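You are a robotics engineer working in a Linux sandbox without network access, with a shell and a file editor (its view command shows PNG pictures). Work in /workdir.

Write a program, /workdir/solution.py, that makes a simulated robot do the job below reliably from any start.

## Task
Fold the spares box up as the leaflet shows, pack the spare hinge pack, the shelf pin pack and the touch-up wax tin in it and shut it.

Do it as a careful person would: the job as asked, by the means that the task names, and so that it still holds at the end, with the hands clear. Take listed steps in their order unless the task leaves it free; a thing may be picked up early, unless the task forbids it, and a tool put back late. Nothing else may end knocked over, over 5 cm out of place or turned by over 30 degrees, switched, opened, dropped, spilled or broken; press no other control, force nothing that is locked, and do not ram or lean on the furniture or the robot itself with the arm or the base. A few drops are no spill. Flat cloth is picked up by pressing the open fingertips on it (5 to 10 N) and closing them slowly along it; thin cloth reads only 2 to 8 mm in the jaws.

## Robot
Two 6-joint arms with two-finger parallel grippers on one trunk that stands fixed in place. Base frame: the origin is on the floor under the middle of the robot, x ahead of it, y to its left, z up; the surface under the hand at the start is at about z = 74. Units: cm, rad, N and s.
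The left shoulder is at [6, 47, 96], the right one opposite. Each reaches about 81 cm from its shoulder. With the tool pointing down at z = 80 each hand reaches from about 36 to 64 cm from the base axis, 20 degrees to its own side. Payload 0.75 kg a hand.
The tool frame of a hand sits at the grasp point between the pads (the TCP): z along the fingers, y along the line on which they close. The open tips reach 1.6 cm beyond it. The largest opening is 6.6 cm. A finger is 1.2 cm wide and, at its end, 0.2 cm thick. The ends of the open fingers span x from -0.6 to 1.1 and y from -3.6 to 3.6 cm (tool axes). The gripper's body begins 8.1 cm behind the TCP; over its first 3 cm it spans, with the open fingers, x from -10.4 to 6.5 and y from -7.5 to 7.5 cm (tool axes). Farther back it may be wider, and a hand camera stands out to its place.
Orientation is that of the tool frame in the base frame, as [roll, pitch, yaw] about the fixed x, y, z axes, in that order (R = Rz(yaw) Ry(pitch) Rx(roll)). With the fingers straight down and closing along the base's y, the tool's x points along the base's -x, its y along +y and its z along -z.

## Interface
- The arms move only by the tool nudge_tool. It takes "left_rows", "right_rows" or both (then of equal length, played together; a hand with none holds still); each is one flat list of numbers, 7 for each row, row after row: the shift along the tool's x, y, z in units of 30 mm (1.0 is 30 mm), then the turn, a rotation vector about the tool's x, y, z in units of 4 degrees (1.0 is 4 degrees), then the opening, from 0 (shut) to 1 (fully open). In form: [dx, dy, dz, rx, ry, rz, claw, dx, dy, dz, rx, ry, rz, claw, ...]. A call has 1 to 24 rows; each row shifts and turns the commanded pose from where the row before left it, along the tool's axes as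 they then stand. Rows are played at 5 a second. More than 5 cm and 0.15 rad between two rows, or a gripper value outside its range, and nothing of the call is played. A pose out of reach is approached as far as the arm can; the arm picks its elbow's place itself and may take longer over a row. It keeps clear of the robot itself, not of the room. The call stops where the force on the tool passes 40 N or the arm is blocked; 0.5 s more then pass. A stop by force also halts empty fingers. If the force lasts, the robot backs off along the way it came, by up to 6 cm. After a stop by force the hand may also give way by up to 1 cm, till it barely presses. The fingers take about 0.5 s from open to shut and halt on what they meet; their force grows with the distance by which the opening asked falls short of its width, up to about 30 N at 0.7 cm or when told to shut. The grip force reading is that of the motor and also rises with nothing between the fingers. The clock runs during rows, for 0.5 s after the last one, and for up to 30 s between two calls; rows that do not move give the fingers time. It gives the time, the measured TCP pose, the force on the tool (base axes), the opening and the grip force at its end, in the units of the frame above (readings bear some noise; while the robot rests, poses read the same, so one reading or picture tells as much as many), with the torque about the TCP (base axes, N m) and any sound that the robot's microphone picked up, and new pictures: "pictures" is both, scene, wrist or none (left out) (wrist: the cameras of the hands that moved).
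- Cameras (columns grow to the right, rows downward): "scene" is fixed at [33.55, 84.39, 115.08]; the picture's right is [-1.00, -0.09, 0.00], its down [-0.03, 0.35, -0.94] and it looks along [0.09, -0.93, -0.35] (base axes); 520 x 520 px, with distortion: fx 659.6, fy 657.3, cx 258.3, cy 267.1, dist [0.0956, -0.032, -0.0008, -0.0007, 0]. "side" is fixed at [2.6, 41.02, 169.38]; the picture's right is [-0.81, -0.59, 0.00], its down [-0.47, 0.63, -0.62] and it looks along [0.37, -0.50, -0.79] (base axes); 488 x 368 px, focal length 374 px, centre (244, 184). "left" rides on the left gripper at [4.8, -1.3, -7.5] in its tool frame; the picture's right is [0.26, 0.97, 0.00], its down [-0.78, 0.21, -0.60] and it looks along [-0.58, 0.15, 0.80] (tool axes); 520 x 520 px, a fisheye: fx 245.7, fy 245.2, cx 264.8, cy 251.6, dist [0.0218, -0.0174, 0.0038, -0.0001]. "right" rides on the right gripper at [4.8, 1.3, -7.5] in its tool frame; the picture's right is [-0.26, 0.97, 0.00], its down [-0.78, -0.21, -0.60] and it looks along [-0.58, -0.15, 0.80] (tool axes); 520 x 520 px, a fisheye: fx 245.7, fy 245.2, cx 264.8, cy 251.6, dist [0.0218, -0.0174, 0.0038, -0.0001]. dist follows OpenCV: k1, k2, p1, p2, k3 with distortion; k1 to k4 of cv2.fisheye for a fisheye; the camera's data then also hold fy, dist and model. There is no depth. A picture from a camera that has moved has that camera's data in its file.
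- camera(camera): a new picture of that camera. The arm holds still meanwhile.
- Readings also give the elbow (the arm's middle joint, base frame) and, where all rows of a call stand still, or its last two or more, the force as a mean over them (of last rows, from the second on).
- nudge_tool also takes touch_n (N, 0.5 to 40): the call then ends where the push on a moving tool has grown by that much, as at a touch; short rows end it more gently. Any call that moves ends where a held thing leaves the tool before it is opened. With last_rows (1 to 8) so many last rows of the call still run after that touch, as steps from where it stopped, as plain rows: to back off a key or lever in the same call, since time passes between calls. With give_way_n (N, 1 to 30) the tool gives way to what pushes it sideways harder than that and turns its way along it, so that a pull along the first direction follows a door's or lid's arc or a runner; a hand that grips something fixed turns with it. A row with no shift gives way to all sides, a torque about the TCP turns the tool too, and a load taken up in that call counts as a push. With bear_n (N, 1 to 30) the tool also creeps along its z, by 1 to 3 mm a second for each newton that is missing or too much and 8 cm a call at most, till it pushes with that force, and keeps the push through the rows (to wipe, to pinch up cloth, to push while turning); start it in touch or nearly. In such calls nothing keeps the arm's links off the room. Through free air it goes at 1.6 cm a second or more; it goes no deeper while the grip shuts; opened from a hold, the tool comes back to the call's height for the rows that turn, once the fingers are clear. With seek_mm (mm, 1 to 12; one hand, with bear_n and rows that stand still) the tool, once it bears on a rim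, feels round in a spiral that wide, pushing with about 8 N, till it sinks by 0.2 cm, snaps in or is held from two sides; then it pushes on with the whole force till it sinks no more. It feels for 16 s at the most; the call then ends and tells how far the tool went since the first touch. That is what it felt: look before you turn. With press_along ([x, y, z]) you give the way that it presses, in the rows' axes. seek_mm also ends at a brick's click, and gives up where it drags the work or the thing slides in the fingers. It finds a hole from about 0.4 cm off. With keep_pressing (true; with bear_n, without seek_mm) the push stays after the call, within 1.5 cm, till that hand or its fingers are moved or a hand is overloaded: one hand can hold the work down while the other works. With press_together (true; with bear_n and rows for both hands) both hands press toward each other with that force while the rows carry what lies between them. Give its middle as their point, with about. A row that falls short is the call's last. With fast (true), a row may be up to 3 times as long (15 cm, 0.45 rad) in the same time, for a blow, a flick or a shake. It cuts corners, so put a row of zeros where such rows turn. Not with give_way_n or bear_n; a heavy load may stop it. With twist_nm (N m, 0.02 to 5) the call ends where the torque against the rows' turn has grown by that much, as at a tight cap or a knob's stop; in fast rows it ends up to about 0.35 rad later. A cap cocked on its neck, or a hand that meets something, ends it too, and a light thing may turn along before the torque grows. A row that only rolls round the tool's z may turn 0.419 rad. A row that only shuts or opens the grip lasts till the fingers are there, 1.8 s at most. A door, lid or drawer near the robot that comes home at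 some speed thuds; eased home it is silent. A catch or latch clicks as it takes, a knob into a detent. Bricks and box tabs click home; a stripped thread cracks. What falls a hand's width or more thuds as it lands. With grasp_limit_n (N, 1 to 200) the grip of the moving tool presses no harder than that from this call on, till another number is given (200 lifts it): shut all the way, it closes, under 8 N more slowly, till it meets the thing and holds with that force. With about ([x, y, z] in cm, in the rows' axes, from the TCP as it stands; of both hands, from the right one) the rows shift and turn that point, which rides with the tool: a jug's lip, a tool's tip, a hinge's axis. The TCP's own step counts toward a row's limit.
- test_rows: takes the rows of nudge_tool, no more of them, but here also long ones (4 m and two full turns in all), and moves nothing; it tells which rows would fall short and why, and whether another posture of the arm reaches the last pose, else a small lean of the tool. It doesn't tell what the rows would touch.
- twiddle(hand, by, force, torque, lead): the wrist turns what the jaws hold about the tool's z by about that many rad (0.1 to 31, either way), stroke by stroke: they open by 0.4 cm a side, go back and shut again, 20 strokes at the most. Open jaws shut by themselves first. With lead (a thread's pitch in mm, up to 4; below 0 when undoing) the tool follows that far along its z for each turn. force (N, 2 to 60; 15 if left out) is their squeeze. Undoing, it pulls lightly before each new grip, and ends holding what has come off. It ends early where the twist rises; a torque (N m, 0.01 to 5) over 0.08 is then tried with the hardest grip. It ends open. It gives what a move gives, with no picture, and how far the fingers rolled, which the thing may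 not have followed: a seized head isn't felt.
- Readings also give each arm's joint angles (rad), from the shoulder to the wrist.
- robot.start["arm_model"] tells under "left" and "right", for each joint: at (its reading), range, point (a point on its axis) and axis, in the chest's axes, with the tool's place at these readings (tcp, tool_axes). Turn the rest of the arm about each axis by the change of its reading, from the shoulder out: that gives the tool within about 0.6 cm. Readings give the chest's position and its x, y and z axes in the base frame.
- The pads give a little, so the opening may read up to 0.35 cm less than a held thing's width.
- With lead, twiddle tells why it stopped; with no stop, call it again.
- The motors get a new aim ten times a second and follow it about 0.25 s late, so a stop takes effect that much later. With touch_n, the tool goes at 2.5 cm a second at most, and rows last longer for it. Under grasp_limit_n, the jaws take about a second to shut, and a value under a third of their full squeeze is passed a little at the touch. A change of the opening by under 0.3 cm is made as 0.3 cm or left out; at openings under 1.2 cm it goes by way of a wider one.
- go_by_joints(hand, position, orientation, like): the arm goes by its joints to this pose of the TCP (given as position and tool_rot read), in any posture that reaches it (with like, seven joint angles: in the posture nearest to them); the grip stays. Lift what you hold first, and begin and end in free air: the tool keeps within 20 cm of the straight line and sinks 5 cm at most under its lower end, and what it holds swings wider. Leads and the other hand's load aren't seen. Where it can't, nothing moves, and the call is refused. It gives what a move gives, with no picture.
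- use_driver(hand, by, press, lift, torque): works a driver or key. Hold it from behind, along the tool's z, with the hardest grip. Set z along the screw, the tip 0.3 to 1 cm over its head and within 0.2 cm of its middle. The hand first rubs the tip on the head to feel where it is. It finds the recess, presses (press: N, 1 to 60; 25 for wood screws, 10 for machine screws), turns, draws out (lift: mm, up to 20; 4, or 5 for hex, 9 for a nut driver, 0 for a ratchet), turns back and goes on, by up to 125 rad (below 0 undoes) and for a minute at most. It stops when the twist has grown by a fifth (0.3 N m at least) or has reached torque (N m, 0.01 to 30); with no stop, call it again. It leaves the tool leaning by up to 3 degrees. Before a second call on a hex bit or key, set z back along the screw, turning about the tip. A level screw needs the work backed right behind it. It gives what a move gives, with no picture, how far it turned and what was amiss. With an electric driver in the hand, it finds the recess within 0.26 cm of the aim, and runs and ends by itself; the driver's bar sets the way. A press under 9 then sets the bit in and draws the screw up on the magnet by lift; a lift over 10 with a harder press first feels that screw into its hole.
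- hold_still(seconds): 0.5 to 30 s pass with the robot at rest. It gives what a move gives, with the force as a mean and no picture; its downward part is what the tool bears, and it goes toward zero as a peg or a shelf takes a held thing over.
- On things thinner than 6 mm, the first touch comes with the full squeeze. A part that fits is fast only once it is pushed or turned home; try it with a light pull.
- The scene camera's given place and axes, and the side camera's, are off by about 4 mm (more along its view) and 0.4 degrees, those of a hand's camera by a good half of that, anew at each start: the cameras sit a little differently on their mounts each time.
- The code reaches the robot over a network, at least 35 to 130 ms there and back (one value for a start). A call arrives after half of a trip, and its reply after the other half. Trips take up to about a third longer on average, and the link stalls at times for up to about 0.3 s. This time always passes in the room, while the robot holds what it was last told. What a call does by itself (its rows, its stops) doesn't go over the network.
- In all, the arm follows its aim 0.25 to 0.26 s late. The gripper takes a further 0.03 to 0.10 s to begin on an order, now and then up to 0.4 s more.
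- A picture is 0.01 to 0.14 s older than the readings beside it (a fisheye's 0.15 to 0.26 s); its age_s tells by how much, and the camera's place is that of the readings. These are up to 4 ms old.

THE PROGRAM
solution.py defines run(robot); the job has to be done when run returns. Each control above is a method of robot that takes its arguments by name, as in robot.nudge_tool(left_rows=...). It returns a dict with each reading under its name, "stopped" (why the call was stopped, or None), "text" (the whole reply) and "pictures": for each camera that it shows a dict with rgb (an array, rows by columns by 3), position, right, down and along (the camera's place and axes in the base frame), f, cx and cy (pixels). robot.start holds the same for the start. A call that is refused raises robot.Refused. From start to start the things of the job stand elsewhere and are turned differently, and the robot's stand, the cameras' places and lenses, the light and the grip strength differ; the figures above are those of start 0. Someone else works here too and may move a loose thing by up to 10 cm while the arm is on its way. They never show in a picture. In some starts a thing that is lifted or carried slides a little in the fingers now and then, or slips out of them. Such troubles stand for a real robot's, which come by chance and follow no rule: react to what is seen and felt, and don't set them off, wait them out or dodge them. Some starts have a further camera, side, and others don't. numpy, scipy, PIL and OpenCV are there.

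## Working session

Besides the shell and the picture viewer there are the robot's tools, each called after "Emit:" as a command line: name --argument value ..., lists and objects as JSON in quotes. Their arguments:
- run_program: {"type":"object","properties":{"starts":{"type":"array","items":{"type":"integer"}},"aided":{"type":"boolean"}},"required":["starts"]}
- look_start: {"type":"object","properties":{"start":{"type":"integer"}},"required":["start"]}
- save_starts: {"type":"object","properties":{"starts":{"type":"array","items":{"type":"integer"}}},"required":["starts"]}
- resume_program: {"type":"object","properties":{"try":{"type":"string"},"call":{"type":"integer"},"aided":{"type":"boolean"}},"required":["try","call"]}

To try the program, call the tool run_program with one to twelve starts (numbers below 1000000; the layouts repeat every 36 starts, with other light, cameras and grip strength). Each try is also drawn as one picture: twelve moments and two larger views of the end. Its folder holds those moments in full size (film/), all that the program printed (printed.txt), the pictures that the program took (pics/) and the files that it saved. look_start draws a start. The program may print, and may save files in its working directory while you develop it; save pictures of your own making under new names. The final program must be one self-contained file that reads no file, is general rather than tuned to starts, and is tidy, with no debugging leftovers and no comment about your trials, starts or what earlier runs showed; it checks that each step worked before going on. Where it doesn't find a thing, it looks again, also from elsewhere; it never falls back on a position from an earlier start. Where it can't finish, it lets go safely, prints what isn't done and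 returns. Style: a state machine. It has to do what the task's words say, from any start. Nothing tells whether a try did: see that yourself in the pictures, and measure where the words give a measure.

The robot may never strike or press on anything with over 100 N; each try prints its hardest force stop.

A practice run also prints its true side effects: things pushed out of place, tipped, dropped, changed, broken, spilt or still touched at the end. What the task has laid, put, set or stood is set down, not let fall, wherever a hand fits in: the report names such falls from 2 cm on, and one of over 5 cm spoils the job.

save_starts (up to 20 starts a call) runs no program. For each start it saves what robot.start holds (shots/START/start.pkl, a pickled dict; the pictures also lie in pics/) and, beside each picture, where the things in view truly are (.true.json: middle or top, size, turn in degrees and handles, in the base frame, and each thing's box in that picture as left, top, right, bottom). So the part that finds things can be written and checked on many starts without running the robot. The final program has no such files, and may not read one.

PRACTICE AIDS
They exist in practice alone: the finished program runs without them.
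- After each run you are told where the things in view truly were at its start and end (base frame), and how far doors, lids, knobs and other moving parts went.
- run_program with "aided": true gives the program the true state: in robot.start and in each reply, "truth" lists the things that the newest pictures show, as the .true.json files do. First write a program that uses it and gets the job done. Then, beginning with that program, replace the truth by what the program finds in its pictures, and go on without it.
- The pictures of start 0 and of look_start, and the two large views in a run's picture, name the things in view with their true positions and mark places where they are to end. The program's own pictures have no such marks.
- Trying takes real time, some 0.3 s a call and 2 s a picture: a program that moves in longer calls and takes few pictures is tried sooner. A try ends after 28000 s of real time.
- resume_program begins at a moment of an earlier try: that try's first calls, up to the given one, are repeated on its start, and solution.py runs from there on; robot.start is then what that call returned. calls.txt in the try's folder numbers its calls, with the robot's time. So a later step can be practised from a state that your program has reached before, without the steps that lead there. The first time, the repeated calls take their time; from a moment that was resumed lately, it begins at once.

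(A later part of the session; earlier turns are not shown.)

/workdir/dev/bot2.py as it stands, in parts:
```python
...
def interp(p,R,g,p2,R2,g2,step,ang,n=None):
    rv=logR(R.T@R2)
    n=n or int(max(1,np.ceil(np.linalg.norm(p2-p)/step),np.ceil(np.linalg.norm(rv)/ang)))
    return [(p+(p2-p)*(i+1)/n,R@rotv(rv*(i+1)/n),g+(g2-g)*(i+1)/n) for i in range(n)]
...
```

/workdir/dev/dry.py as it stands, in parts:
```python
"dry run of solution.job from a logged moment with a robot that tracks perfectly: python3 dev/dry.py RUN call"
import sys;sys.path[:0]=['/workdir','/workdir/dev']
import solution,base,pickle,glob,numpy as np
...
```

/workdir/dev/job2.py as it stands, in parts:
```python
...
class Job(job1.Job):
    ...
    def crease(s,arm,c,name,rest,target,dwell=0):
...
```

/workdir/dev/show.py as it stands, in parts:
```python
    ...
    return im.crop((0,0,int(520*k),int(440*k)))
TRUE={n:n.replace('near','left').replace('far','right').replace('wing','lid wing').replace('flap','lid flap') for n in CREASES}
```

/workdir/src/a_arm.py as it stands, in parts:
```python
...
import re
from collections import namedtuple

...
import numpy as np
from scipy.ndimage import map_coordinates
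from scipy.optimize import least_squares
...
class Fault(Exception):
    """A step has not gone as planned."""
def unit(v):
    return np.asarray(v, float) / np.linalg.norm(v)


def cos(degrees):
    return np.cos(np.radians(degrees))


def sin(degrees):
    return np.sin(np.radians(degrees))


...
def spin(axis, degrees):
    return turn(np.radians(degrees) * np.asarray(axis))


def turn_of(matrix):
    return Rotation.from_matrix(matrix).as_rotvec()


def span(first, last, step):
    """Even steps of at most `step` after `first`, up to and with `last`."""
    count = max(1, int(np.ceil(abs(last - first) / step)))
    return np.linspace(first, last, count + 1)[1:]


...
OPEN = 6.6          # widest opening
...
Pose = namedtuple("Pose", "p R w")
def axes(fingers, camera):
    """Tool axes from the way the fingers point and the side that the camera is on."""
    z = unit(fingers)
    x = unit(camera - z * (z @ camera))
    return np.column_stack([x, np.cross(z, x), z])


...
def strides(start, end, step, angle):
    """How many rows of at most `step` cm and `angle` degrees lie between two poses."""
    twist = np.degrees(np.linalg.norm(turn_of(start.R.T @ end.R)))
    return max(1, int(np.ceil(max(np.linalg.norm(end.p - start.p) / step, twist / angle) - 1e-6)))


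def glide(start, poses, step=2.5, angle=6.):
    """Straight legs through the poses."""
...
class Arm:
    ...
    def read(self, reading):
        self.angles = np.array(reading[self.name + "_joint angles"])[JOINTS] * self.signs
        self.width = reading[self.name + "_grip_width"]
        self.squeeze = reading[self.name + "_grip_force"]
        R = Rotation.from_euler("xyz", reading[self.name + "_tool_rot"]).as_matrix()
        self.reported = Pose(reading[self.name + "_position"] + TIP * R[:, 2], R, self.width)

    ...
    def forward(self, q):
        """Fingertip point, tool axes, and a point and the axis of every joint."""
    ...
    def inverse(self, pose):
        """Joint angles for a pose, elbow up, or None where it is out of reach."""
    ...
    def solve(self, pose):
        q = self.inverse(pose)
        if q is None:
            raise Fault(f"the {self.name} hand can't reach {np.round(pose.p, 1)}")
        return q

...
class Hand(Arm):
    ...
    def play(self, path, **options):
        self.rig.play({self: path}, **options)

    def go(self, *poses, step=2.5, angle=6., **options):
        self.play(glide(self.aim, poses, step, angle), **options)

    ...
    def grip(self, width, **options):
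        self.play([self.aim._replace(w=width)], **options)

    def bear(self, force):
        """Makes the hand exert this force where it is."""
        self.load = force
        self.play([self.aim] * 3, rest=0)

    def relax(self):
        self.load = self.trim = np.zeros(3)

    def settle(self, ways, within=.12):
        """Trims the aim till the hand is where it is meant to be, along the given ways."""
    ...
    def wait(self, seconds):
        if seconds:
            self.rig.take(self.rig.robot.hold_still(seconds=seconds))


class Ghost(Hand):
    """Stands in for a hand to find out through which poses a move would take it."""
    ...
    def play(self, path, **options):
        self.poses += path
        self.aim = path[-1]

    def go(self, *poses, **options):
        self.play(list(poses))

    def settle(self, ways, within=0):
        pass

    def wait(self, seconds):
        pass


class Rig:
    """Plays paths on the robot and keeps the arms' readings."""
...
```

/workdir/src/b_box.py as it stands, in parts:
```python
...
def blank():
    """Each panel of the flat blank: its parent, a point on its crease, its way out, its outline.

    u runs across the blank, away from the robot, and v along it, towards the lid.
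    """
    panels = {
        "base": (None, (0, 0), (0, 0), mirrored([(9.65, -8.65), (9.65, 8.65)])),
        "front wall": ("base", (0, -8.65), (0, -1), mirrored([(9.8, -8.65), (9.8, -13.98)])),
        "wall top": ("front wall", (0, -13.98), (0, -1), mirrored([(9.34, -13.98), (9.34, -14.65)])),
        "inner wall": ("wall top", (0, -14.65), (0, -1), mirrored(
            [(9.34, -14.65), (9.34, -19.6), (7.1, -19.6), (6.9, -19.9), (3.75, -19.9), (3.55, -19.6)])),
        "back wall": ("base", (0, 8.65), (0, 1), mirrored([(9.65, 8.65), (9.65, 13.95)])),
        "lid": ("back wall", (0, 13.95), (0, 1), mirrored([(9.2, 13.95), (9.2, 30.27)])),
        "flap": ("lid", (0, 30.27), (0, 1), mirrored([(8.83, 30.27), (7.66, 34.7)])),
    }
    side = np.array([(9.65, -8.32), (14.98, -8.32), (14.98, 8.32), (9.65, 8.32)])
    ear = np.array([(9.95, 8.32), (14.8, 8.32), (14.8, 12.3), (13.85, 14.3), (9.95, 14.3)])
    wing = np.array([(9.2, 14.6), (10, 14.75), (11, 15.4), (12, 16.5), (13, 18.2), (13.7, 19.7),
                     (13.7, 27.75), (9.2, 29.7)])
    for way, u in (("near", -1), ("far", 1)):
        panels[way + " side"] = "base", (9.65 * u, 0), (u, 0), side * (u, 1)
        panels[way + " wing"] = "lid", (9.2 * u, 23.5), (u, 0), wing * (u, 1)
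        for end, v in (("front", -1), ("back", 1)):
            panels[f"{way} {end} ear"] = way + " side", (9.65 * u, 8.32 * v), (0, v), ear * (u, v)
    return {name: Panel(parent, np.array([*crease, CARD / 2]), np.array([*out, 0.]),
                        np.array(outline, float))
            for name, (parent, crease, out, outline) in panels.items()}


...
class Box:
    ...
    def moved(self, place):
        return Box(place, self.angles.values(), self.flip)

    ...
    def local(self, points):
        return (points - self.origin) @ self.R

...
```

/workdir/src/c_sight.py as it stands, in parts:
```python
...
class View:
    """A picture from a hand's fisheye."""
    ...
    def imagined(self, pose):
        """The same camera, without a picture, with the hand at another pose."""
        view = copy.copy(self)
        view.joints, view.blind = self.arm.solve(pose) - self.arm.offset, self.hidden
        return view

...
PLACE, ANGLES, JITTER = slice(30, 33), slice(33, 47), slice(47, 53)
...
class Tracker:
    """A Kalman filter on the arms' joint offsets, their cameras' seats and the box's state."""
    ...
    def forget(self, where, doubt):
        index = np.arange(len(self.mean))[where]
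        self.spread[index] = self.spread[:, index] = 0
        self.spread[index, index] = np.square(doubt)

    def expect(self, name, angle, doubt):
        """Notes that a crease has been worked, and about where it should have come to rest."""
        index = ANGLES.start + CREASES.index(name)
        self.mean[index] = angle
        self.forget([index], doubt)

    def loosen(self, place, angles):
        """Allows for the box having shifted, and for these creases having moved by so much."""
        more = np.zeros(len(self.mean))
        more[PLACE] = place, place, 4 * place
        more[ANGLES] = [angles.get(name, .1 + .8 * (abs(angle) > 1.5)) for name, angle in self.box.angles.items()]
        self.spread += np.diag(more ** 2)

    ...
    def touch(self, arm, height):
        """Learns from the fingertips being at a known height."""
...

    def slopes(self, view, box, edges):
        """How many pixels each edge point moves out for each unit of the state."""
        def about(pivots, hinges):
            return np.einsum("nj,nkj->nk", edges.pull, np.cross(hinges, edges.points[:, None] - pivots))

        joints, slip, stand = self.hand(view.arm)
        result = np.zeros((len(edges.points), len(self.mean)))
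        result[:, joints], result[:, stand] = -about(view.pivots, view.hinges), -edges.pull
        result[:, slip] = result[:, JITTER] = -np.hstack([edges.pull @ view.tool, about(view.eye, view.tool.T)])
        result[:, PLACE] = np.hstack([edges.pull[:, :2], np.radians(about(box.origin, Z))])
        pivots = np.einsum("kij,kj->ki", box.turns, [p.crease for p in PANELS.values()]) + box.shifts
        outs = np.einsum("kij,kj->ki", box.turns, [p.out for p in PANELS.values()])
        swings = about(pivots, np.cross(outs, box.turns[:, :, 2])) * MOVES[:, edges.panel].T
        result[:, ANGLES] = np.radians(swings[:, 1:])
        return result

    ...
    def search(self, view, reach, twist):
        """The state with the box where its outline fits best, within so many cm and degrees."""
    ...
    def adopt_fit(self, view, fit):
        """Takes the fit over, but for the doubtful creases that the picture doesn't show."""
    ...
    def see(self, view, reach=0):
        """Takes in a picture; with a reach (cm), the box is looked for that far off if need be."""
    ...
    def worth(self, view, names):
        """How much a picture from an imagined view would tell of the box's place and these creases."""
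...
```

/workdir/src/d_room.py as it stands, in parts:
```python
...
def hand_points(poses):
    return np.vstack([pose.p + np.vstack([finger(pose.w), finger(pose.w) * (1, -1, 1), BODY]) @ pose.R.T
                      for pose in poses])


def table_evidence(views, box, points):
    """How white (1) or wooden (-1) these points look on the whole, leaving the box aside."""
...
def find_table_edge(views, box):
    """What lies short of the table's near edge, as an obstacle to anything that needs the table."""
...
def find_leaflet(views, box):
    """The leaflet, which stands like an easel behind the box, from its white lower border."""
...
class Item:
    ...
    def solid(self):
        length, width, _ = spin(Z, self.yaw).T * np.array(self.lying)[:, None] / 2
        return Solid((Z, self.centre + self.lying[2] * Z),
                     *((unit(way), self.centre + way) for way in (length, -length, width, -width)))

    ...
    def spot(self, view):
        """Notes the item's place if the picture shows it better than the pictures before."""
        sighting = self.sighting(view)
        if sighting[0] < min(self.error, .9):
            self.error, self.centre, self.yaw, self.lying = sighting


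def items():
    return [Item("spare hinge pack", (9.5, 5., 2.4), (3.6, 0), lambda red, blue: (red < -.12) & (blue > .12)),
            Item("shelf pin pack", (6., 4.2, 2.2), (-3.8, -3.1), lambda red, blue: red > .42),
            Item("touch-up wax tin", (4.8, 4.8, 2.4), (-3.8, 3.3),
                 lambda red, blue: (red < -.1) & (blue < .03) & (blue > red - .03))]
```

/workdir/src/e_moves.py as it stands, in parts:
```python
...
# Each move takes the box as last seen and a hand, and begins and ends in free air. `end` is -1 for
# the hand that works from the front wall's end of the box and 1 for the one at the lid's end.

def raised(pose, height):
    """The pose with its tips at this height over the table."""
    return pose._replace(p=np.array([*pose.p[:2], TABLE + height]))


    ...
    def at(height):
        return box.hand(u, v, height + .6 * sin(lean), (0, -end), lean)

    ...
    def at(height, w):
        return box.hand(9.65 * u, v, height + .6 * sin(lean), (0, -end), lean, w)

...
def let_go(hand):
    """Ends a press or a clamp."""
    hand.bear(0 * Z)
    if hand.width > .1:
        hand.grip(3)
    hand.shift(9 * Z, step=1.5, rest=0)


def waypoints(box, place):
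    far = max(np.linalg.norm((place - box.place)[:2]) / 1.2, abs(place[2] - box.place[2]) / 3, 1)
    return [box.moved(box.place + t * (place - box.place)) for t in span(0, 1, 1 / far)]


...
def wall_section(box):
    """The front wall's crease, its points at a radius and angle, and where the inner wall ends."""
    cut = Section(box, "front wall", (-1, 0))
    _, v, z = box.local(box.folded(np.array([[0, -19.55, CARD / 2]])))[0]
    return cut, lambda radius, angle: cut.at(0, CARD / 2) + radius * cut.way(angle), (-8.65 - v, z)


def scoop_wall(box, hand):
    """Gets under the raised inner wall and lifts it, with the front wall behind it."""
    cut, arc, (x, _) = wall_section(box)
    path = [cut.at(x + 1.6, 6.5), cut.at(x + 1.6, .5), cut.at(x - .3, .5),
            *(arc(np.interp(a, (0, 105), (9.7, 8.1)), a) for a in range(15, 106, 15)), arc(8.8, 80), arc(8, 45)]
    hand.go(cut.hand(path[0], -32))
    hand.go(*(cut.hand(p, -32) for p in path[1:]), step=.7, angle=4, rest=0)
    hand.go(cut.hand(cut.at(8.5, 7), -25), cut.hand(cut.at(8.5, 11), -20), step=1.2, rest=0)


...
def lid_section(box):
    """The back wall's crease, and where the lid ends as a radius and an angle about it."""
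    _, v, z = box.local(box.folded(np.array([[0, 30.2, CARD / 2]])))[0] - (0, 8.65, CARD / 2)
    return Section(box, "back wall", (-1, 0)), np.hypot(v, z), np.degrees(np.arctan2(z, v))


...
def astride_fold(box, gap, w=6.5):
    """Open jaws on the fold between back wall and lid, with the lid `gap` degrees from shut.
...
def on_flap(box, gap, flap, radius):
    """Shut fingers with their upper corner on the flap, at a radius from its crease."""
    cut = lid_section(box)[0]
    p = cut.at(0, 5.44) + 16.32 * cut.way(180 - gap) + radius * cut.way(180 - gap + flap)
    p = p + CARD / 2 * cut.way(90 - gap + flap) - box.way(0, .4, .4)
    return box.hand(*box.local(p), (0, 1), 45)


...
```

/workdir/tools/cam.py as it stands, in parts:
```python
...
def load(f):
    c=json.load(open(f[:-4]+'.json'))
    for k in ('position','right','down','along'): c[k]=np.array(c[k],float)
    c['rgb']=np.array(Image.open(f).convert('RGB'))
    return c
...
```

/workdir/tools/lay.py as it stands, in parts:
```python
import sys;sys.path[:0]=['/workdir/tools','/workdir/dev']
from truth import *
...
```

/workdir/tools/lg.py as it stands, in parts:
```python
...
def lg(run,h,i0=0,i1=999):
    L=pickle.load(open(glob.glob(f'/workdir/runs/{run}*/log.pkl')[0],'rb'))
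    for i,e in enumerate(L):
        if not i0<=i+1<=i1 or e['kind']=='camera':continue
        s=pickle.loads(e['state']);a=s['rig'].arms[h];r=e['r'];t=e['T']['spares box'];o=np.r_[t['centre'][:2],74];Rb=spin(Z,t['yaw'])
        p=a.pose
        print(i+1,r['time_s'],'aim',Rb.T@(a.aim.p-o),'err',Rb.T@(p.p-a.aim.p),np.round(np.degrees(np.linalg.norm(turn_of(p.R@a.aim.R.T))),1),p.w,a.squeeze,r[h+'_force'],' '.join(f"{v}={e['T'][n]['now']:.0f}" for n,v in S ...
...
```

```bash
cd /workdir; sed -i 's/path = \[cut.at(x + 1.6, 6.5), cut.at(x + 1.6, .5), cut.at(x - .3, .5),/path = [cut.at(x + 1.4, 6.5), cut.at(x + 1.4, .5), cut.at(x - .55, .5),/' src/e_moves.py
sed -i 's/^from scipy.ndimage import map_coordinates/from scipy.ndimage import map_coordinates, maximum_filter1d/; s/^from collections import namedtuple/from collections import namedtuple\nfrom contextlib import contextmanager/' src/a_arm.py
cat > src/f_bench.py <<'E'


# ---------------------------------------------------------------------------------- the bench

EYE = np.array([4.8, 0, -9.1])      # about where a hand's camera is, in tool axes from the tips
REACH = 59.                         # from shoulder to wrist, with the elbow still well bent
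HOME = np.array([38., -4, 0])       # where the box is within easy reach of both hands
NOTHING = np.zeros((0, 3))
WALL_GRIPS = {"front wall": (0, -8.33, ((-1, 0), (1, 0))),
              "near side": (-9.65, 0, ((0, 1), (0, -1))), "far side": (9.65, 0, ((0, 1), (0, -1)))}


class Act:
    """A move with the hand that is to make it."""

    def __init__(self, move, hand, *details):
        self.move, self.hand, self.details = move, hand, details

    def poses(self, box):
        ghost = Ghost()
        self.move(box, ghost, *self.details)
        return ghost.poses


Plan = namedtuple("Plan", "cost carrier in_the_way")


def peering(eye, target, camera):
    """The open hand with its camera at `eye`, pointing at the target."""
    R = axes(np.subtract(target, eye), camera)
    return Pose(eye - R @ EYE, R, OPEN)


class Bench:
    """What is on the table, and how to get about, look at things and find room to work."""

    def __init__(self, robot):
        self.rig = Rig(robot)
        self.tracker = Tracker(self.rig.hands)
        self.items = items()
        self.solids, self.edge, self.wood = [PLATFORM], None, None
        self.views = {}         # each hand's newest picture
        self.holders = set()    # the hands that are holding the box
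        self.packed = set()

    @property
    def box(self):
        return self.tracker.box

    @property
    def loose(self):
        return [item for item in self.items if item.centre is not None and item not in self.packed]

    def hand(self, end):
        """The hand on the side of the front wall (-1) or of the lid (1)."""
        return self.rig.hands[end * self.tracker.flip < 0]

    def other(self, hand):
        return self.rig.hands[hand is self.rig.hands[0]]

    # ------------------------------------------------------------------ getting about

    def relief(self, without=None):
        """A function that gives the height of the highest thing near each of some points."""
        points = np.vstack([self.box.cloud()] + [item.points() for item in self.items
                                                 if item.centre is not None and item is not without])
        heights = np.full((200, 200), TABLE, np.float32)

        def cells(at):
            return tuple(np.clip(np.rint(at[:, :2] + (50, 100)), 0, 199).astype(int).T)

        np.maximum.at(heights, cells(points), points[:, 2])
        heights = cv2.dilate(heights, cv2.getStructuringElement(cv2.MORPH_ELLIPSE, (7, 7)))
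        return lambda at: heights[cells(at)]

    def clearance(self, hand, points):
        """By how much these points of a hand keep off the furniture and the other hand."""
        other = self.other(hand)
        elbow, wrist = other.forward(other.angles + other.offset)[2][2:4]
        body = np.vstack([hand_points([other.pose]), np.linspace(elbow, wrist, 10)])
        return min(cKDTree(body).query(points)[0].min() - 3,
                   *(solid.gap(points)[0] - .8 for solid in self.solids))

    def route(self, hand, goal, item=None, cargo=NOTHING):
        """A path through free air to above the goal, as low as the things on the table allow."""
        start, relief = hand.aim, self.relief(item)
        ways = [[start, goal]]
        for x, z in ((34, 0), (28, 0), (34, 90), (28, 98)):
            stops = [pose._replace(p=np.array([x, pose.p[1], max(z, start.p[2], goal.p[2])]))
                     for pose in (start, goal)]
            ways += [[start, stops[0], stops[1], goal],
                     [start, stops[0], stops[0]._replace(R=goal.R), goal],
                     [start, stops[1]._replace(R=start.R), stops[1], goal]]
        best = -.7, None
        for stops in ways:
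            try:
                path = [start] + [pose for a, b in zip(stops, stops[1:]) for pose in hand.sweep(a, b)]
            except Fault:
                continue
            clouds = [np.vstack([hand_points([pose]), pose.p + cargo @ pose.R.T]) for pose in path]
            heights = maximum_filter1d([pose.p[2] + (relief(cloud) + 1.2 - cloud[:, 2]).max()
                                        for pose, cloud in zip(path, clouds)], 3)
            rises = [max(0, height - pose.p[2]) * Z for height, pose in zip(heights, path)]
            path = [pose._replace(p=pose.p + rise) for pose, rise in zip(path, rises)]
            if all(hand.inverse(pose) is not None for pose in path):
                clear = self.clearance(hand, np.vstack([c + r for c, r in zip(clouds, rises)][1:]))
                best = max(best, (clear, path), key=lambda way: way[0])
                if clear > 0:
                    break
        if best[1] is None:
            raise Fault(f"no free way for the {hand.name} hand to {np.round(goal.p)}")
        return best[1]

    def travel(self, hand, goal):
        if strides(hand.aim, goal, .3, 1) > 1 or hand.aim.w != goal.w:
            hand.play(self.route(hand, goal) + [goal], rest=0)

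    def park(self, hand):
        if hand not in self.holders:
            side = np.sign(hand.shoulder[1])
            self.travel(hand, Pose(np.array([30, 40 * side, 96]), axes(-Z, -X), OPEN))

    # ------------------------------------------------------------------ looking

    def picture(self, hand):
        hand.play([hand.aim], rest=2)
        picture = self.rig.robot.camera(camera=hand.name)["pictures"][hand.name]
        self.views[hand] = View(hand, picture, hand in self.views and self.views[hand].tones)
        return self.views[hand]

    def vantages(self, hand, target, distance, tilts):
        """Poses in free air from which the hand's camera sees the target, each with its joints' way there."""
        box, relief, now = self.box, self.relief(), hand.angles + hand.offset
        for tilt in tilts:
            for bearing in range(0, 360, 60) if tilt else [0]:
                eye = target + distance * box.way(sin(tilt) * sin(bearing), sin(tilt) * cos(bearing), cos(tilt))
                for camera in ((-1, 0), (0, 1), (0, -1), (1, 0)):
                    pose = peering(eye, target, box.way(*camera))
                    q, points = hand.inverse(pose), hand_points([pose])
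                    if (q is not None and q[4] > .4 and abs(q[5]) < 2.6 and self.clearance(hand, points) > 1
                            and (points[:, 2] - relief(points)).min() > 1.5):
                        yield pose, np.abs(q - now).sum()

    def tour(self, hand, ranked, count):
        """Takes pictures from the first few of these poses that differ well from each other."""
        been = []
        for pose in ranked:
            if len(been) < count and all(strides(pose, old, 8, 50) > 1 for old in been):
                try:
                    path = self.route(hand, pose)
                except Fault:
                    continue
                been.append(pose)
                hand.play(path + [pose], rest=0)
                yield self.picture(hand)

    def knows(self, names):
        return all(self.tracker.doubt(name) < 3 for name in names)

    def look(self, hand, *names, here=True):
        """Finds the box's place and the angles of these creases; from elsewhere if need be."""
        if here and self.tracker.see(self.picture(hand)) and self.knows(names):
            return
        box = self.box
        rim = box.rim()[0][np.isin(SHAPE.panel, [0, *map(NAMES.index, names)])]
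        target = (2 * rim[-len(rim) // 3:].mean(0) + box.origin) / 3 if names else box.at(0, 0, 3)
        for hand in [hand] + [self.other(hand)] * (not self.holders):
            self.park(self.other(hand))
            for distance in (23, 33):
                options = [(self.tracker.worth(self.views[hand].imagined(pose), names) - .5 * way, pose)
                           for pose, way in self.vantages(hand, target, distance, (0, 20, 40))]
                options.sort(key=lambda option: -option[0])
                for view in self.tour(hand, [pose for _, pose in options], 2):
                    if self.tracker.see(view, 13) and self.knows(names):
                        return
        raise Fault("can't make out the " + (" and the ".join(names) or "box"))

    def perform(self, act):
        """Goes to where a move begins, makes sure of the box's place from there, and makes it."""
        self.park(self.other(act.hand))
        self.travel(act.hand, act.poses(self.box)[0])
        if not self.tracker.see(self.picture(act.hand)):
            self.look(act.hand, here=False)
        if self.slack([act], self.box)[0] < -1:
            raise Fault("the box has been moved")
        self.travel(act.hand, act.poses(self.box)[0])
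        box = self.box
        self.tracker.loosen(.25 if self.holders else .5, {})
        act.move(box, act.hand, *act.details)

    @contextmanager
    def holding(self, act):
        """One hand holds the box down meanwhile."""
        self.perform(act)
        self.holders.add(act.hand)
        yield
        let_go(act.hand)
        self.holders.remove(act.hand)

    # ------------------------------------------------------------------ finding room

    def traces(self, acts, box, stops=()):
        """The points that the box and the hands pass, and those of them that need the table."""
        hands = [hand_points(poses[::max(1, len(poses) // 14)] + poses[-1:])
                 for poses in (act.poses(box) for act in acts)]
        hands = np.vstack(hands + [NOTHING])
        feet = [place.at(u, v) for place in (box, *stops) for u in (-7, 7) for v in (-8, 14)]
        return (np.vstack([hands, *(place.cloud()[::2] for place in (box, *stops))]),
                np.vstack([hands[hands[:, 2] < TABLE + .7], feet]))

    def slack(self, acts, box, shifts=np.zeros((1, 3)), stops=()):
        """For each shift of the box, how many cm of room and reach these acts have to spare."""
        points, low = self.traces(acts, box, stops)
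        spare = [solid.gap(points, shifts) - 1.1 for solid in self.solids] + [self.edge.gap(low, shifts) - 1]
        for act in acts:
            hand = act.hand
            wrists = np.array([pose.p - hand.hand * pose.R[:, 2] for pose in act.poses(box)]) - hand.shoulder
            spare.append(REACH - np.linalg.norm(wrists + shifts[:, None], axis=2).max(1))
        return np.min(spare, 0)

    def feasible(self, acts, box):
        """Whether the joints' ranges allow these acts."""
        angles = [act.hand.inverse(pose) for act in acts for pose in act.poses(box)[::3]]
        return all(q is not None and q[4] > .2 for q in angles)

    def in_the_way(self, acts, box, stops=()):
        points = self.traces(acts, box, stops)[0]
        return {item for item in self.loose if item.solid().gap(points)[0] < 1.2}

    def carriers(self, place):
        """The acts that might take the box to a place."""
        box = self.box
        walls = [name for name in WALL_GRIPS if 75 < box[name] < 105]
        if "front wall" in walls:
            walls = ["front wall"]
        for lean in (0, 20):
            for end in (-1, 1):
                for u, v, cameras in map(WALL_GRIPS.get, walls):
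                    for camera in cameras:
                        yield Act(slide, self.hand(end), place, u, v, camera, lean)
        if not walls:
            for v, lean in ((6, 12), (6, 28), (0, 20), (12, 20), (-6, 20), (18, 20)):
                for end in (-1, 1):
                    yield Act(drag, self.hand(end), place, end, v, lean)

    def plan(self, acts):
        """The cheapest way to get room for these acts: where to take the box and what to put aside."""
        box = self.box
        best = Plan(np.inf, None, set())
        spare = self.slack(acts, box)[0]
        if spare > -.8 and self.feasible(acts, box):
            blocking = self.in_the_way(acts, box)
            best = Plan(8 * len(blocking) + 40 * max(0, -spare), None, blocking)
            if best.cost == 0:
                return best
        turnable = any(75 < box[name] < 105 for name in WALL_GRIPS)
        shifts = np.array([(x, y, 0) for x in np.arange(27, 52, .75) for y in np.arange(-28, 22, 2.)])
        options = []
        for yaw in np.arange(-36, 37, 4.) if turnable else box.place[2:]:
            turned = box.moved([0, 0, yaw])
            places, spare = shifts + (0, 0, yaw), self.slack(acts, turned, shifts)
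            points = self.traces(acts, turned)[0]
            costs = (2 + 4 * np.maximum(0, 1.5 - spare) + 40 * np.maximum(0, -spare)
                     + sum(8 * (item.solid().gap(points, shifts) < 2) for item in self.loose)
                     + .1 * np.linalg.norm((places - box.place) * (1, 1, .3), axis=1)
                     + .15 * np.linalg.norm((places - HOME * (1, box.flip, 1)) * (1, 1, .5), axis=1))
            options += [(cost, place) for cost, place, fits in zip(costs, places, spare > -.8) if fits]
        for cost, place in sorted(options, key=lambda option: option[0])[:120:2]:
            if cost < best.cost and self.feasible(acts, box.moved(place)):
                stops = waypoints(box, place)[::-3]
                carrier = next((act for act in self.carriers(place)
                                if self.slack([act], box, stops=stops)[0] > min(0, self.slack([], box)[0]) - .4
                                and self.feasible([act], box)), None)
                if carrier:
                    there = self.in_the_way(acts, box.moved(place))
                    underway = self.in_the_way([carrier], box, stops)
                    best = min(best, Plan(cost + 8 * len(underway - there), carrier, there | underway),
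                               key=lambda plan: plan.cost)
        return best

    def arrange(self, *acts):
        """Puts the box where these acts can be done, and anything that is in the way aside."""
        for _ in range(6):
            plan = self.plan(acts)
            if plan.cost == np.inf:
                raise Fault("no room to work")
            for item in plan.in_the_way:
                self.put_aside(item)
            if not plan.carrier:
                return
            self.perform(plan.carrier)
            self.tracker.mean[PLACE] = plan.carrier.details[0]
            self.tracker.forget(PLACE, [2, 2, 6])
            self.look(plan.carrier.hand)
        raise Fault("the box won't go where there is room")

    # ------------------------------------------------------------------ the loose things

    def sweep_table(self, hand):
        """Pictures of the table from high up: the middle, the back, the front and the hand's own end."""
        side = np.sign(hand.shoulder[1])
        self.park(self.other(hand))
        for eye, target in (((33, 8, 114), (39, 0)), ((35, 12, 114), (58, 0)), ((33, 14, 112), (24, 4)),
                            ((34, 38, 114), (37, 42)), ((38, 38, 114), (62, 38))):
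            self.travel(hand, peering(np.array(eye) * (1, side, 1), (target[0], target[1] * side, TABLE), -X))
            yield self.picture(hand)

    def sight(self, item, view):
        """Whether the picture shows the item well enough to grasp it."""
        self.tracker.place_camera(view)
        item.error = np.inf
        item.spot(view)
        return item.error < .22

    def locate(self, item):
        """Finds an item: where it was last seen, else all over the table."""
        for _ in range(3):
            if item.centre is not None:
                hand = self.nearest(item)
                self.park(self.other(hand))
                for distance in (24, 34):
                    options = sorted(self.vantages(hand, item.centre, distance, (0, 20, 38)),
                                     key=lambda option: option[1] + 5 * option[0].R[2, 2])
                    before = item.centre
                    if any(self.sight(item, view) for view in self.tour(hand, [pose for pose, _ in options], 2)):
                        return
                if item.error < np.inf and np.linalg.norm(item.centre - before) > 3:
                    continue
            item.error = np.inf
            for hand in self.rig.hands:
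                for view in self.sweep_table(hand):
                    item.spot(view)
        raise Fault("can't find the " + item.name)

    def nearest(self, item):
        return min(self.rig.hands, key=lambda hand: np.linalg.norm(hand.shoulder - item.centre))

    def grasps(self, item, hand):
        """The poses in which the hand can take the item across its width, the most upright first."""
        others = [other.solid() for other in self.loose if other is not item]
        card = cKDTree(self.box.cloud()[self.box.cloud()[:, 2] > TABLE + .8].reshape(-1, 3))
        out = unit((item.centre - hand.shoulder) * (1, 1, 0))
        for lean in range(0, 41, 8):
            found = []
            for yaw in item.yaw + np.arange(0, 360, 30 if item.round else 180):
                along, across, _ = spin(Z, yaw).T
                fingers = (along * np.sign(along @ out) * sin(lean) + across * (across @ out) * sin(lean / 4)
                           - Z * cos(lean))
                height = max(.6, item.lying[2] - 2.2) + .6 * sin(lean)
                pose = Pose(item.centre + height * Z, axes(fingers, along), OPEN)
                points, q = hand_points([pose]), hand.inverse(pose)
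                if (q is not None and abs(q[5]) < 2.8 and self.clearance(hand, points) > 0
                        and np.linalg.norm(pose.p - hand.hand * pose.R[:, 2] - hand.shoulder) < REACH + .5):
                    room = min(card.query(points)[0].min() - .5, *(s.gap(points)[0] for s in others), 1)
                    found.append((abs(q[5]) - 4 * room, pose))
            if found:
                return [pose for _, pose in sorted(found, key=lambda option: option[0])]
        raise Fault("can't reach the " + item.name)

    def pick(self, item, hand):
        """Takes hold of an item, after a last look from right above it."""
        self.park(self.other(hand))
        for _ in range(4):
            aimed = self.grasps(item, hand)[0]
            self.travel(hand, aimed._replace(p=aimed.p - 9 * aimed.R[:, 2]))
            before = item.centre
            if not self.sight(item, self.picture(hand)) and (
                    item.error == np.inf or np.linalg.norm(item.centre - before) > 1):
                self.locate(item)
            elif item.error >= .22:
                item.centre = before
                break
            elif np.linalg.norm(item.centre - before) < 1.5:
                break
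        else:
            raise Fault(f"the {item.name} won't keep still")
        grasp = min(self.grasps(item, hand), key=lambda pose: strides(pose, aimed, 1, 1))
        hand.go(grasp._replace(p=grasp.p - (item.lying[2] + 1) * grasp.R[:, 2]))
        hand.settle(grasp.R[:, :2].T, .2)
        hand.go(grasp, step=.8)
        hand.grip(0, rest=4, grasp_limit_n=20)
        hand.relax()
        if not -.8 < hand.width - item.lying[1] < .5:
            raise Fault("missed the " + item.name)

    def carry(self, item, hand, goal):
        """Carries the held item low over the table and sets it down with the hand at `goal`."""
        start, width = hand.aim, hand.width
        cargo = (item.points() - start.p) @ start.R
        path = self.route(hand, goal, item, cargo)
        try:
            hand.play(path + glide(path[-1], [goal._replace(p=goal.p + Z)], 1.2), rest=1, carrying=True)
            hand.settle((X, Y), .2)
            hand.go(goal, step=.3, carrying=True)
        finally:
            shift = goal.R @ start.R.T
            item.centre = (hand.pose.p + shift @ (item.centre - start.p)) * (1, 1, 0) + TABLE * Z
            item.yaw += np.degrees(turn_of(shift)[2])
        if hand.width < width - 1:
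            raise Fault("lost the " + item.name)
        hand.grip(min(OPEN, width + 1), rest=3)
        hand.relax()
        hand.shift(-8 * goal.R[:, 2], step=1.2, rest=0)

    def put_aside(self, item):
        """Sets an item down on bare table, out of the way of the box and within easy reach."""
        self.locate(item)
        hand = self.nearest(item)
        self.pick(item, hand)
        start = hand.aim
        taken = cKDTree(np.vstack([self.box.cloud(), *(o.points() for o in self.loose if o is not item)]))
        ring = np.array([(7 * cos(a), 7 * sin(a), 0) for a in range(0, 360, 30)])
        spots = [np.array([x, y * np.sign(hand.shoulder[1]), TABLE])
                 for x in range(30, 56, 3) for y in range(24, 60, 3)]
        spots = [spot for spot in spots if self.wood(spot + ring).mean() > .85 and taken.query(spot)[0] > 9.5
                 and all(solid.gap(spot + ring + 6 * Z)[0] > 3 for solid in self.solids)]
        spots.sort(key=lambda spot: .15 * np.linalg.norm(spot - item.centre) - min(abs(spot[1]), 50))
        along = unit(start.R[:, 0] * (1, 1, 0))
        level = axes(start.R[:, 2] - np.cross(Z, along) * (np.cross(Z, along) @ start.R[:, 2]), along)
        for spot in spots:
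            goal = Pose(spot + (start.p - item.centre), level, 0)
            if hand.inverse(goal) is not None and self.clearance(hand, hand_points([goal])) > 0:
                return self.carry(item, hand, goal)
        raise Fault("nowhere to put the " + item.name)
E
cat > src/g_job.py <<'E'


# ---------------------------------------------------------------------------------- the job

SIDES = ["far side", "near side"]
EARS = ["far front ear", "near front ear", "far back ear", "near back ear"]
WINGS = ["far wing", "near wing"]


def reach_berth(box, hand, u, v, camera):
    """Where the hand sets an item down in the box."""
    hand.go(box.hand(u, v, 9, camera, 0, 6), box.hand(u, v, .9, camera, 0, 6))


class Job(Bench):
    """The state machine. Each state checks its own work and gives the next state."""

    def __init__(self, robot):
        super().__init__(robot)
        self.state = self.survey

    # ------------------------------------------------------------------ taking stock

    def find_blank(self, view):
        """Looks for the flat blank anywhere before the robot, either way round."""
        trials = []
        for flip in (1, -1):
            trial = copy.copy(self.tracker)
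            trial.flip, trial.mean = flip, self.tracker.mean.copy()
            trial.mean[PLACE] = 40, -5 * flip, 0
            trial.forget(JITTER, [.06] * 3 + [.002] * 3)
            trial.mean = trial.search(view, 26, 48)
            trials.append((trial.fit(view, trial.mean.copy(), (25, 20, 14, 9, 6, 4)), flip))
        fit, flip = max(trials, key=lambda trial: trial[0].quality)
        if fit.quality > .65:
            self.tracker.flip = flip
            self.tracker.adopt_fit(view, fit)
        return fit.quality > .65

    def map_room(self, views):
        """Finds the table, the leaflet and the items in the pictures from high up."""
        for view in views:
            self.tracker.place_camera(view)
        box = self.box
        self.edge = find_table_edge(views, box)
        self.wood = lambda points: table_evidence(views, box, points) < 0
        self.solids = [PLATFORM, find_leaflet([views[1], views[6]], box)]
        if self.solids[1] is None:
            raise Fault("can't find the leaflet")
        for item in self.items:
            item.error = np.inf
            for view in views:
                item.spot(view)

    def calibrate(self, end):
        """Learns a hand's errors from pictures of the blank in several postures, and from a touch."""
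        hand, box = self.hand(end), self.box
        self.park(self.other(hand))
        options = [pose for v in (6 + 14 * end, 6 + 2 * end)
                   for pose, _ in self.vantages(hand, box.at(0, v), 19, (0, 40))]
        joints, chosen = np.array([hand.solve(pose) for pose in options]), [0]
        while len(chosen) < 5:
            chosen.append(np.linalg.norm(joints[:, None] - joints[chosen], axis=2).min(1).argmax())
        for view in self.tour(hand, [options[k] for k in sorted(chosen, key=lambda k: joints[k, 5])], 5):
            self.tracker.see(view, 13)
        spot = self.box.hand(0, 6 + 17 * end, 6, (0, end))
        self.travel(hand, spot)
        hand.go(raised(spot, 1.4), rest=0)
        hand.go(raised(spot, -.6), step=.3, rest=2)
        self.tracker.touch(hand, TABLE + CARD)
        hand.go(spot, rest=0)

    def survey(self):
        views, found = [], False
        for hand in self.rig.hands:
            for view in self.sweep_table(hand):
                views.append(view)
                found = self.tracker.see(view, 13) or True if found else self.find_blank(view)
        if not found:
            raise Fault("can't find the blank")
        self.map_room(views)
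        for end in (1, -1):
            self.calibrate(end)
        self.map_room(views)
        for item in self.items:
            if item.centre is None:
                self.locate(item)
        return self.sides

    # ------------------------------------------------------------------ folding

    def prise_up(self, act):
        """Prises a flat panel up till it stays high enough for a finger to get under it."""
        name = act.details[0]
        for _ in range(8):
            if self.box[name] > 23:
                return
            self.perform(act)
            self.tracker.expect(name, self.box[name] + 12, 10)
            self.look(act.hand, name)
        raise Fault(f"the {name} won't come off the table")

    def fold_to(self, name, least, aim, top, act_for, jostled=()):
        """Overfolds a panel, further each time, till it comes to rest at `least` degrees or more."""
        for _ in range(4):
            act = act_for(top)
            self.perform(act)
            self.tracker.expect(name, aim - 4, 13)
            for other, angle, doubt in jostled:
                self.tracker.expect(other, angle, doubt)
            self.look(act.hand, name)
            if self.box[name] >= least:
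                return
            top = min(top + min(aim - self.box[name], 10), 168)
        raise Fault(f"the {name} won't stay up")

    def side_acts(self, name, top=152):
        return (Act(prise, self.hand(-1), name, (0, -1), 4), Act(press, self.hand(1), 1, 4, 25),
                Act(fold_over, self.hand(-1), name, (0, 1), -4, 12, top, 20))

    def sides(self):
        while todo := [name for name in SIDES if self.box[name] < 82]:
            name = min(todo, key=lambda side: self.plan(self.side_acts(side)).cost)
            lift, hold, push = self.side_acts(name)
            self.arrange(*[lift] * (self.box[name] <= 23), hold, push)
            self.prise_up(lift)
            self.arrange(hold, push)
            ears = [(ear, -30, 12) for ear in EARS if PANELS[ear].parent == name]
            with self.holding(hold):
                self.fold_to(name, 82, 92, 150, lambda top: self.side_acts(name, top)[2], ears)
        return self.crease_inner_wall

    def crease_inner_wall(self):
        """Gives the inner wall its first crease while the ears still leave room for the hand."""
        if self.box["inner wall"] <= 23:
            act = Act(prise, self.hand(-1), "inner wall", (-1, 0))
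            self.arrange(act)
            self.prise_up(act)
        return self.ears

    def ears(self):
        for name in EARS:
            u, end = np.sign(PANELS[name].crease[:2]).astype(int)
            side, hand = PANELS[name].parent, self.hand(end)
            if self.tracker.doubt(name) > 4:
                self.look(hand, name, here=False)
            if self.box[name] < 70:
                def sweep(top):
                    return Act(sweep_ear, hand, name, 21 if u > 0 else 12, top)

                hold = Act(clamp, self.other(hand), -end, u, *((6, 25) if end < 0 else (-1.5, 15)))
                self.arrange(hold, sweep(150))
                with self.holding(hold):
                    self.tracker.expect(side, 90, 2)
                    self.tracker.loosen(0, {ear: 6 for ear in EARS if PANELS[ear].parent == side})
                    self.look(hand, name, here=False)
                    self.fold_to(name, 70, 85, 150, sweep)
                self.tracker.loosen(.3, {side: 3})
        return self.front_wall

    def front_wall(self):
        hand, creases = self.hand(-1), ("front wall", "wall top", "inner wall")
        hold = Act(press, self.hand(1), 1, 3.5, 35)
        scoop, crack, roll = (Act(move, hand) for move in (scoop_wall, break_wall_top, roll_wall_over))

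        def work(act, angles, doubts):
            self.perform(act)
            for expectation in zip(creases, angles, doubts):
                self.tracker.expect(*expectation)

        self.arrange(hold, scoop, roll)
        with self.holding(hold):
            if self.box["front wall"] < 15:
                work(scoop, (37, 4, 33), (8, 3, 4))
                self.look(hand, "front wall")
            if self.box["front wall"] < 60:
                if self.box["wall top"] < 35:
                    work(crack, (22, 56, 25), (8, 12, 4))
                    self.look(hand, "front wall")
                self.rig.clicks = 0
                work(roll, (90, 80, 100), (4, 2, 2))
            for ear in EARS[:2]:
                self.tracker.expect(ear, 90, 1)
            for height, lean in ((2, 10), (1.2, 12), (3, 14), (2, -8), (2, 16)):
                if self.rig.clicks >= 2:
                    break
                self.perform(Act(lock_wall, hand, height, lean))
        self.look(hand, "front wall")
        if self.rig.clicks < 1 or abs(self.box["front wall"] - 90) > 8:
            raise Fault("the tabs haven't gone into their slots")
        return self.crease_lid

    def lid_lift(self, name):
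        return Act(prise, self.hand(1), name, (-1, 0) if name == "flap" else (0, 1))

    def crease_lid(self):
        """Gives the wings and the flap their first creases while the lid lies flat."""
        for name in WINGS + ["flap"]:
            if self.box[name] <= 23:
                self.arrange(self.lid_lift(name))
                self.prise_up(self.lid_lift(name))
        return self.back_wall

    def back_wall(self):
        hand = self.hand(1)
        hold, up, down = Act(press, self.hand(-1), -1, -2, 25), Act(raise_back_wall, hand), Act(lay_lid_back, hand)
        self.arrange(hold, up)
        with self.holding(hold):
            if lid_section(self.box)[2] < 8:
                self.perform(up)
                self.tracker.expect("back wall", 32, 6)
                self.tracker.expect("lid", 9, 5)
                self.look(hand, "back wall", here=False)
            if lid_section(self.box)[2] < 15:
                raise Fault("the back wall hasn't come up")
            self.perform(down)
            self.tracker.expect("back wall", 1, 3)
            self.tracker.expect("lid", 2, 3)
            self.look(hand, "lid", here=False)
        return self.lid_flaps

    def lid_flaps(self):
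        hand, hold = self.hand(1), Act(press, self.hand(-1), -1, 16.2, 30)
        for name, camera, lean, dwell, least, aim, first in (
                *((wing, (0, -1), 12, 15, 84, 91, 150) for wing in WINGS), ("flap", (-1, 0), 0, 0, 58, 68, 134)):
            def push(top):
                return Act(fold_over, hand, name, camera, 0, lean, top, dwell)

            if self.box[name] < least:
                self.arrange(hold, push(first))
                with self.holding(hold):
                    self.tracker.expect("back wall", 0, 1)
                    self.tracker.expect("lid", 0, 1)
                    self.fold_to(name, least, aim, first, push)
                self.tracker.loosen(.2, {"back wall": 2, "lid": 2})
        return self.pack

    # ------------------------------------------------------------------ packing and shutting

    def pack(self):
        for item in self.items:
            if item in self.packed:
                continue
            self.locate(item)
            hand = self.nearest(item)
            if self.grasps(item, hand)[0].R[2, 2] > -.999:
                self.put_aside(item)
                self.locate(item)
            end = -1 if hand is self.hand(-1) else 1
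            berth = Act(reach_berth, hand, *item.berth, (0, end))
            self.arrange(berth)
            self.look(hand, here=False)
            self.pick(item, hand)
            goal = berth.poses(self.box)[-1]
            self.carry(item, hand, goal._replace(p=hand.aim.p[2] * Z + goal.p * (1, 1, 0) + CARD * Z, w=0))
            if not self.sight(item, self.picture(hand)):
                self.locate(item)
            if (np.abs(self.box.local(item.points())) > (9.4, 8.3, 5.2)).any():
                raise Fault(f"the {item.name} isn't in the box")
            self.packed.add(item)
        return self.shut

    def lid_gap(self):
        return 180 - self.box["back wall"] - self.box["lid"]

    def shut(self):
        front, back = self.hand(-1), self.hand(1)
        brace = Act(press, front, -1, -8.75, 42, 12, 0, 5.5)
        lift, over = Act(lift_lid, back, 50), Act(bring_lid_over, back, 45)
        self.arrange(brace, lift, over, Act(tuck_reach, front))
        self.perform(brace)
        self.holders.add(front)
        for _ in range(3):
            if lid_section(self.box)[2] < 7.5:
                self.perform(lift)
                self.tracker.expect("back wall", 8, 6)
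                self.tracker.expect("lid", 8, 6)
                self.look(back, "lid", here=False)
        self.perform(over)
        self.holders = {back}
        front.bear(0 * Z)
        front.go(*(self.box.hand(0, v, z, (0, 1), 42) for v, z in ((-9.5, 7), (-15, 9))), step=1.)
        for name in EARS[2:]:
            self.tracker.expect(name, 90, 1)
        return self.tuck

    def tuck(self):
        """With the lid nearly down, pushes the flap inside the front wall and presses the lid home."""
        front, back = self.hand(-1), self.hand(1)
        box, asked, short = self.box, 45, 0
        for _ in range(3):
            back.play([astride_fold(box, g) for g in span(asked, 24 - short, 3)], rest=3)
            asked = 24 - short
            self.tracker.expect("back wall", 90, 2)
            self.tracker.expect("lid", 66, 7)
            self.look(front, "lid", "flap", here=False)
            if abs(self.lid_gap() - 24) < 3:
                break
            short += self.lid_gap() - 24
        box, gap, flap = self.box, self.lid_gap(), self.box["flap"]
        short = gap - asked
        self.travel(front, raised(box.hand(0, -17, 0, (0, 1), 45), 11))
        front.go(on_flap(box, gap, flap - 22, 2.8), step=1.)
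        front.load = box.way(0, 3)
        front.play([on_flap(box, gap, angle, 2.8) for angle in span(flap - 22, 108, 7)], rest=2)
        gaps = span(gap, 11, 1.6)
        self.rig.play({back: [astride_fold(box, g - short) for g in gaps],
                       front: [on_flap(box, g, 110, np.interp(g, (11, gap), (1.6, 2.8))) for g in gaps]}, rest=2)
        front.relax()
        front.shift(box.way(0, -7, 2.5), step=.8)
        back.play([astride_fold(box, g - short) for g in span(11, -2, 2)])
        back.wait(15)
        back.shift(box.way(0, .8, 1), step=.5, rest=0)
        back.shift(9 * Z, step=1., rest=0)
        self.holders.clear()
        self.tracker.expect("flap", 88, 3)
        return self.check

    def check(self):
        self.tracker.expect("back wall", 88, 4)
        self.tracker.expect("lid", 88, 10)
        self.tracker.loosen(.5, {})
        self.hand(1).wait(10)
        self.look(self.hand(-1), "lid", here=False)
        if self.lid_gap() > 4:
            raise Fault("the lid hasn't stayed shut")
        for hand in self.rig.hands:
            self.park(hand)
E
python3 - <<'E'
s=open('/workdir/src/c_sight.py').read()
s=s.replace('''    def slopes(self, view, box, edges):''','''    def place_camera(self, view):
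        """Puts the camera of any picture where the present state has it."""
        view.locate(*(self.mean[part] for part in self.hand(view.arm)))

    def slopes(self, view, box, edges):''')
open('/workdir/src/c_sight.py','w').write(s)
E
cat > dev/base.py <<'E'
"dev hooks: loads src/*.py into one namespace, adds truth, logging and resume"
import sys,glob,pickle,copy,os,time,traceback
sys.path[:0]=['/workdir/tools','/workdir/dev']
for _f in sorted(glob.glob('/workdir/src/[a-z]_*.py')): exec(compile(open(_f).read(),_f,'exec'))
np.set_printoptions(precision=2,suppress=True,linewidth=200)
def true_name(n,flip=1):
    a,b=('left','right')[::flip]
    return n.replace('near',a).replace('far',b).replace('wing','lid wing').replace('flap','lid flap')
def short(n): return {'inner wall':'in','wall top':'top','lid':'lid','flap':'flap'}.get(n) or ''.join(w[0] for w in n.split())
E
cat > dev/drv.py <<'E'
"dev driver: runs the job with truth printed beside the estimates"
from base import *
import base
class Spy:
    def __init__(s,robot): s.robot=robot;s.start=robot.start;s.Refused=robot.Refused;s.n=0;s.pics=0;s.T={};s.log=[];s.note(robot.start);s.time=robot.start['time_s']
    def note(s,r):
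        s.fresh=set()
        for t in r.get('truth') or []: n=t['name'].replace('spares box ','');s.T[n]=t;s.fresh.add(n)
    def __getattr__(s,name):
        f=getattr(s.robot,name)
        def call(**kw):
            r=f(**kw);s.n+=1;s.note(r);s.time=r.get('time_s',s.time)
            s.log.append(dict(kind=name,time=s.time,T=dict(s.T),r={k:v for k,v in r.items() if k not in('pictures','truth')}));return r
        return call
class Dev(Job):
    quiet=False
    def say(s,*a):
        if not s.quiet:print(f'#{s.rig.robot.n}',*a)
    def versus(s,names=None):
        spy=s.rig.robot;box=s.box;out=[]
        for n in CREASES:
            t=spy.T.get(true_name(n,box.flip));e=box[n]
            if t is None: 
                if n in (names or ()):out.append(f'{short(n)}={e:.0f}')
            elif n in (names or ()) or (names is None and abs(t['now'])>1.5) or (abs(e-t['now'])>8 and true_name(n,box.flip) in spy.fresh and s.tracker.doubt(n)<4):
                out.append(f"{short(n)}={e:.0f}/{t['now']:.0f}"+('' if true_name(n,box.flip) in spy.fresh else '?'))
        t=spy.T.get('spares box')
        return ' '.join(out)+' @%.1f,%.1f,%.0f'%tuple(box.place)+(' e%.1f,%.1f,%.0f'%(box.place[0]-t['centre'][0],box.place[1]-t['centre'][1],(box.place[2]-t['yaw']+90)%180-90) if t else '')
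    def look(s,hand,*names,**k):
        n=s.npics
        try: Job.look(s,hand,*names,**k)
        finally: s.say('  look',hand.name[0],f'{s.npics-n}p q{s.tracker.quality:.2f}',s.versus(names))
    npics=0
    def picture(s,hand):
        s.npics+=1;v=Job.picture(s,hand);spy=s.rig.robot
        spy.log[-1]['pic']=dict(hand=hand.name,joints=hand.angles,width=hand.width,mean=s.tracker.mean.copy(),spread=s.tracker.spread.copy(),flip=s.tracker.flip,tones=v.tones);return v
    def perform(s,act):
        s.say(act.move.__name__,act.hand.name[0],*[np.round(d,1) if not isinstance(d,str) else d for d in act.details[:1 if act.move in(prise,slide,drag) else 0]]);Job.perform(s,act)
    def put_aside(s,item): s.say('aside',item.name);Job.put_aside(s,item)
    def sight(s,item,view):
        r=Job.sight(s,item,view);t=s.rig.robot.T.get(item.name)
        s.say('  sight',item.name.split()[-2],'%.2f'%item.error,*([item.centre[:2]-t['centre'][:2],round((item.yaw-t['yaw']+90)%180-90)] if t and item.centre is not None else []),'' if item.lying==item.size else item.lying);return r
    def snapshot(s):
        spy=s.rig.robot;d=dict(s.__dict__);d['state']=s.state.__name__;s.rig.robot=None
        pickle.dump(d,open(f'snap_{spy.n:04d}_{d["state"]}.pkl','wb'));s.rig.robot=spy
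def drive(robot,FROM=None,until=None,cls=Dev):
    spy=Spy(robot)
    if robot.start['time_s']>0:
        j=cls.__new__(cls);f=glob.glob(f'/workdir/runs/{FROM[0]}*/snap_{FROM[1]:04d}_*.pkl')[0];j.__dict__.update(pickle.load(open(f,'rb')));j.rig.robot=spy;j.state=getattr(j,j.state);spy.n=FROM[1]
    else: j=cls(spy)
    try:
        while j.state and j.state.__name__!=until:
            name=j.state.__name__;t=time.time();print(f'== {name} #{spy.n} t={spy.time:.0f}',j.versus() if j.edge else '')
            if j.edge:j.snapshot()
            j.step()
        if j.state:j.snapshot()
        print('END',j.versus(),spy.n,j.npics)
    except Exception: print(traceback.format_exc()[-900:])
    finally: pickle.dump(spy.log,open('log.pkl','wb'))
    return j
E
```

```text
(no output)
```

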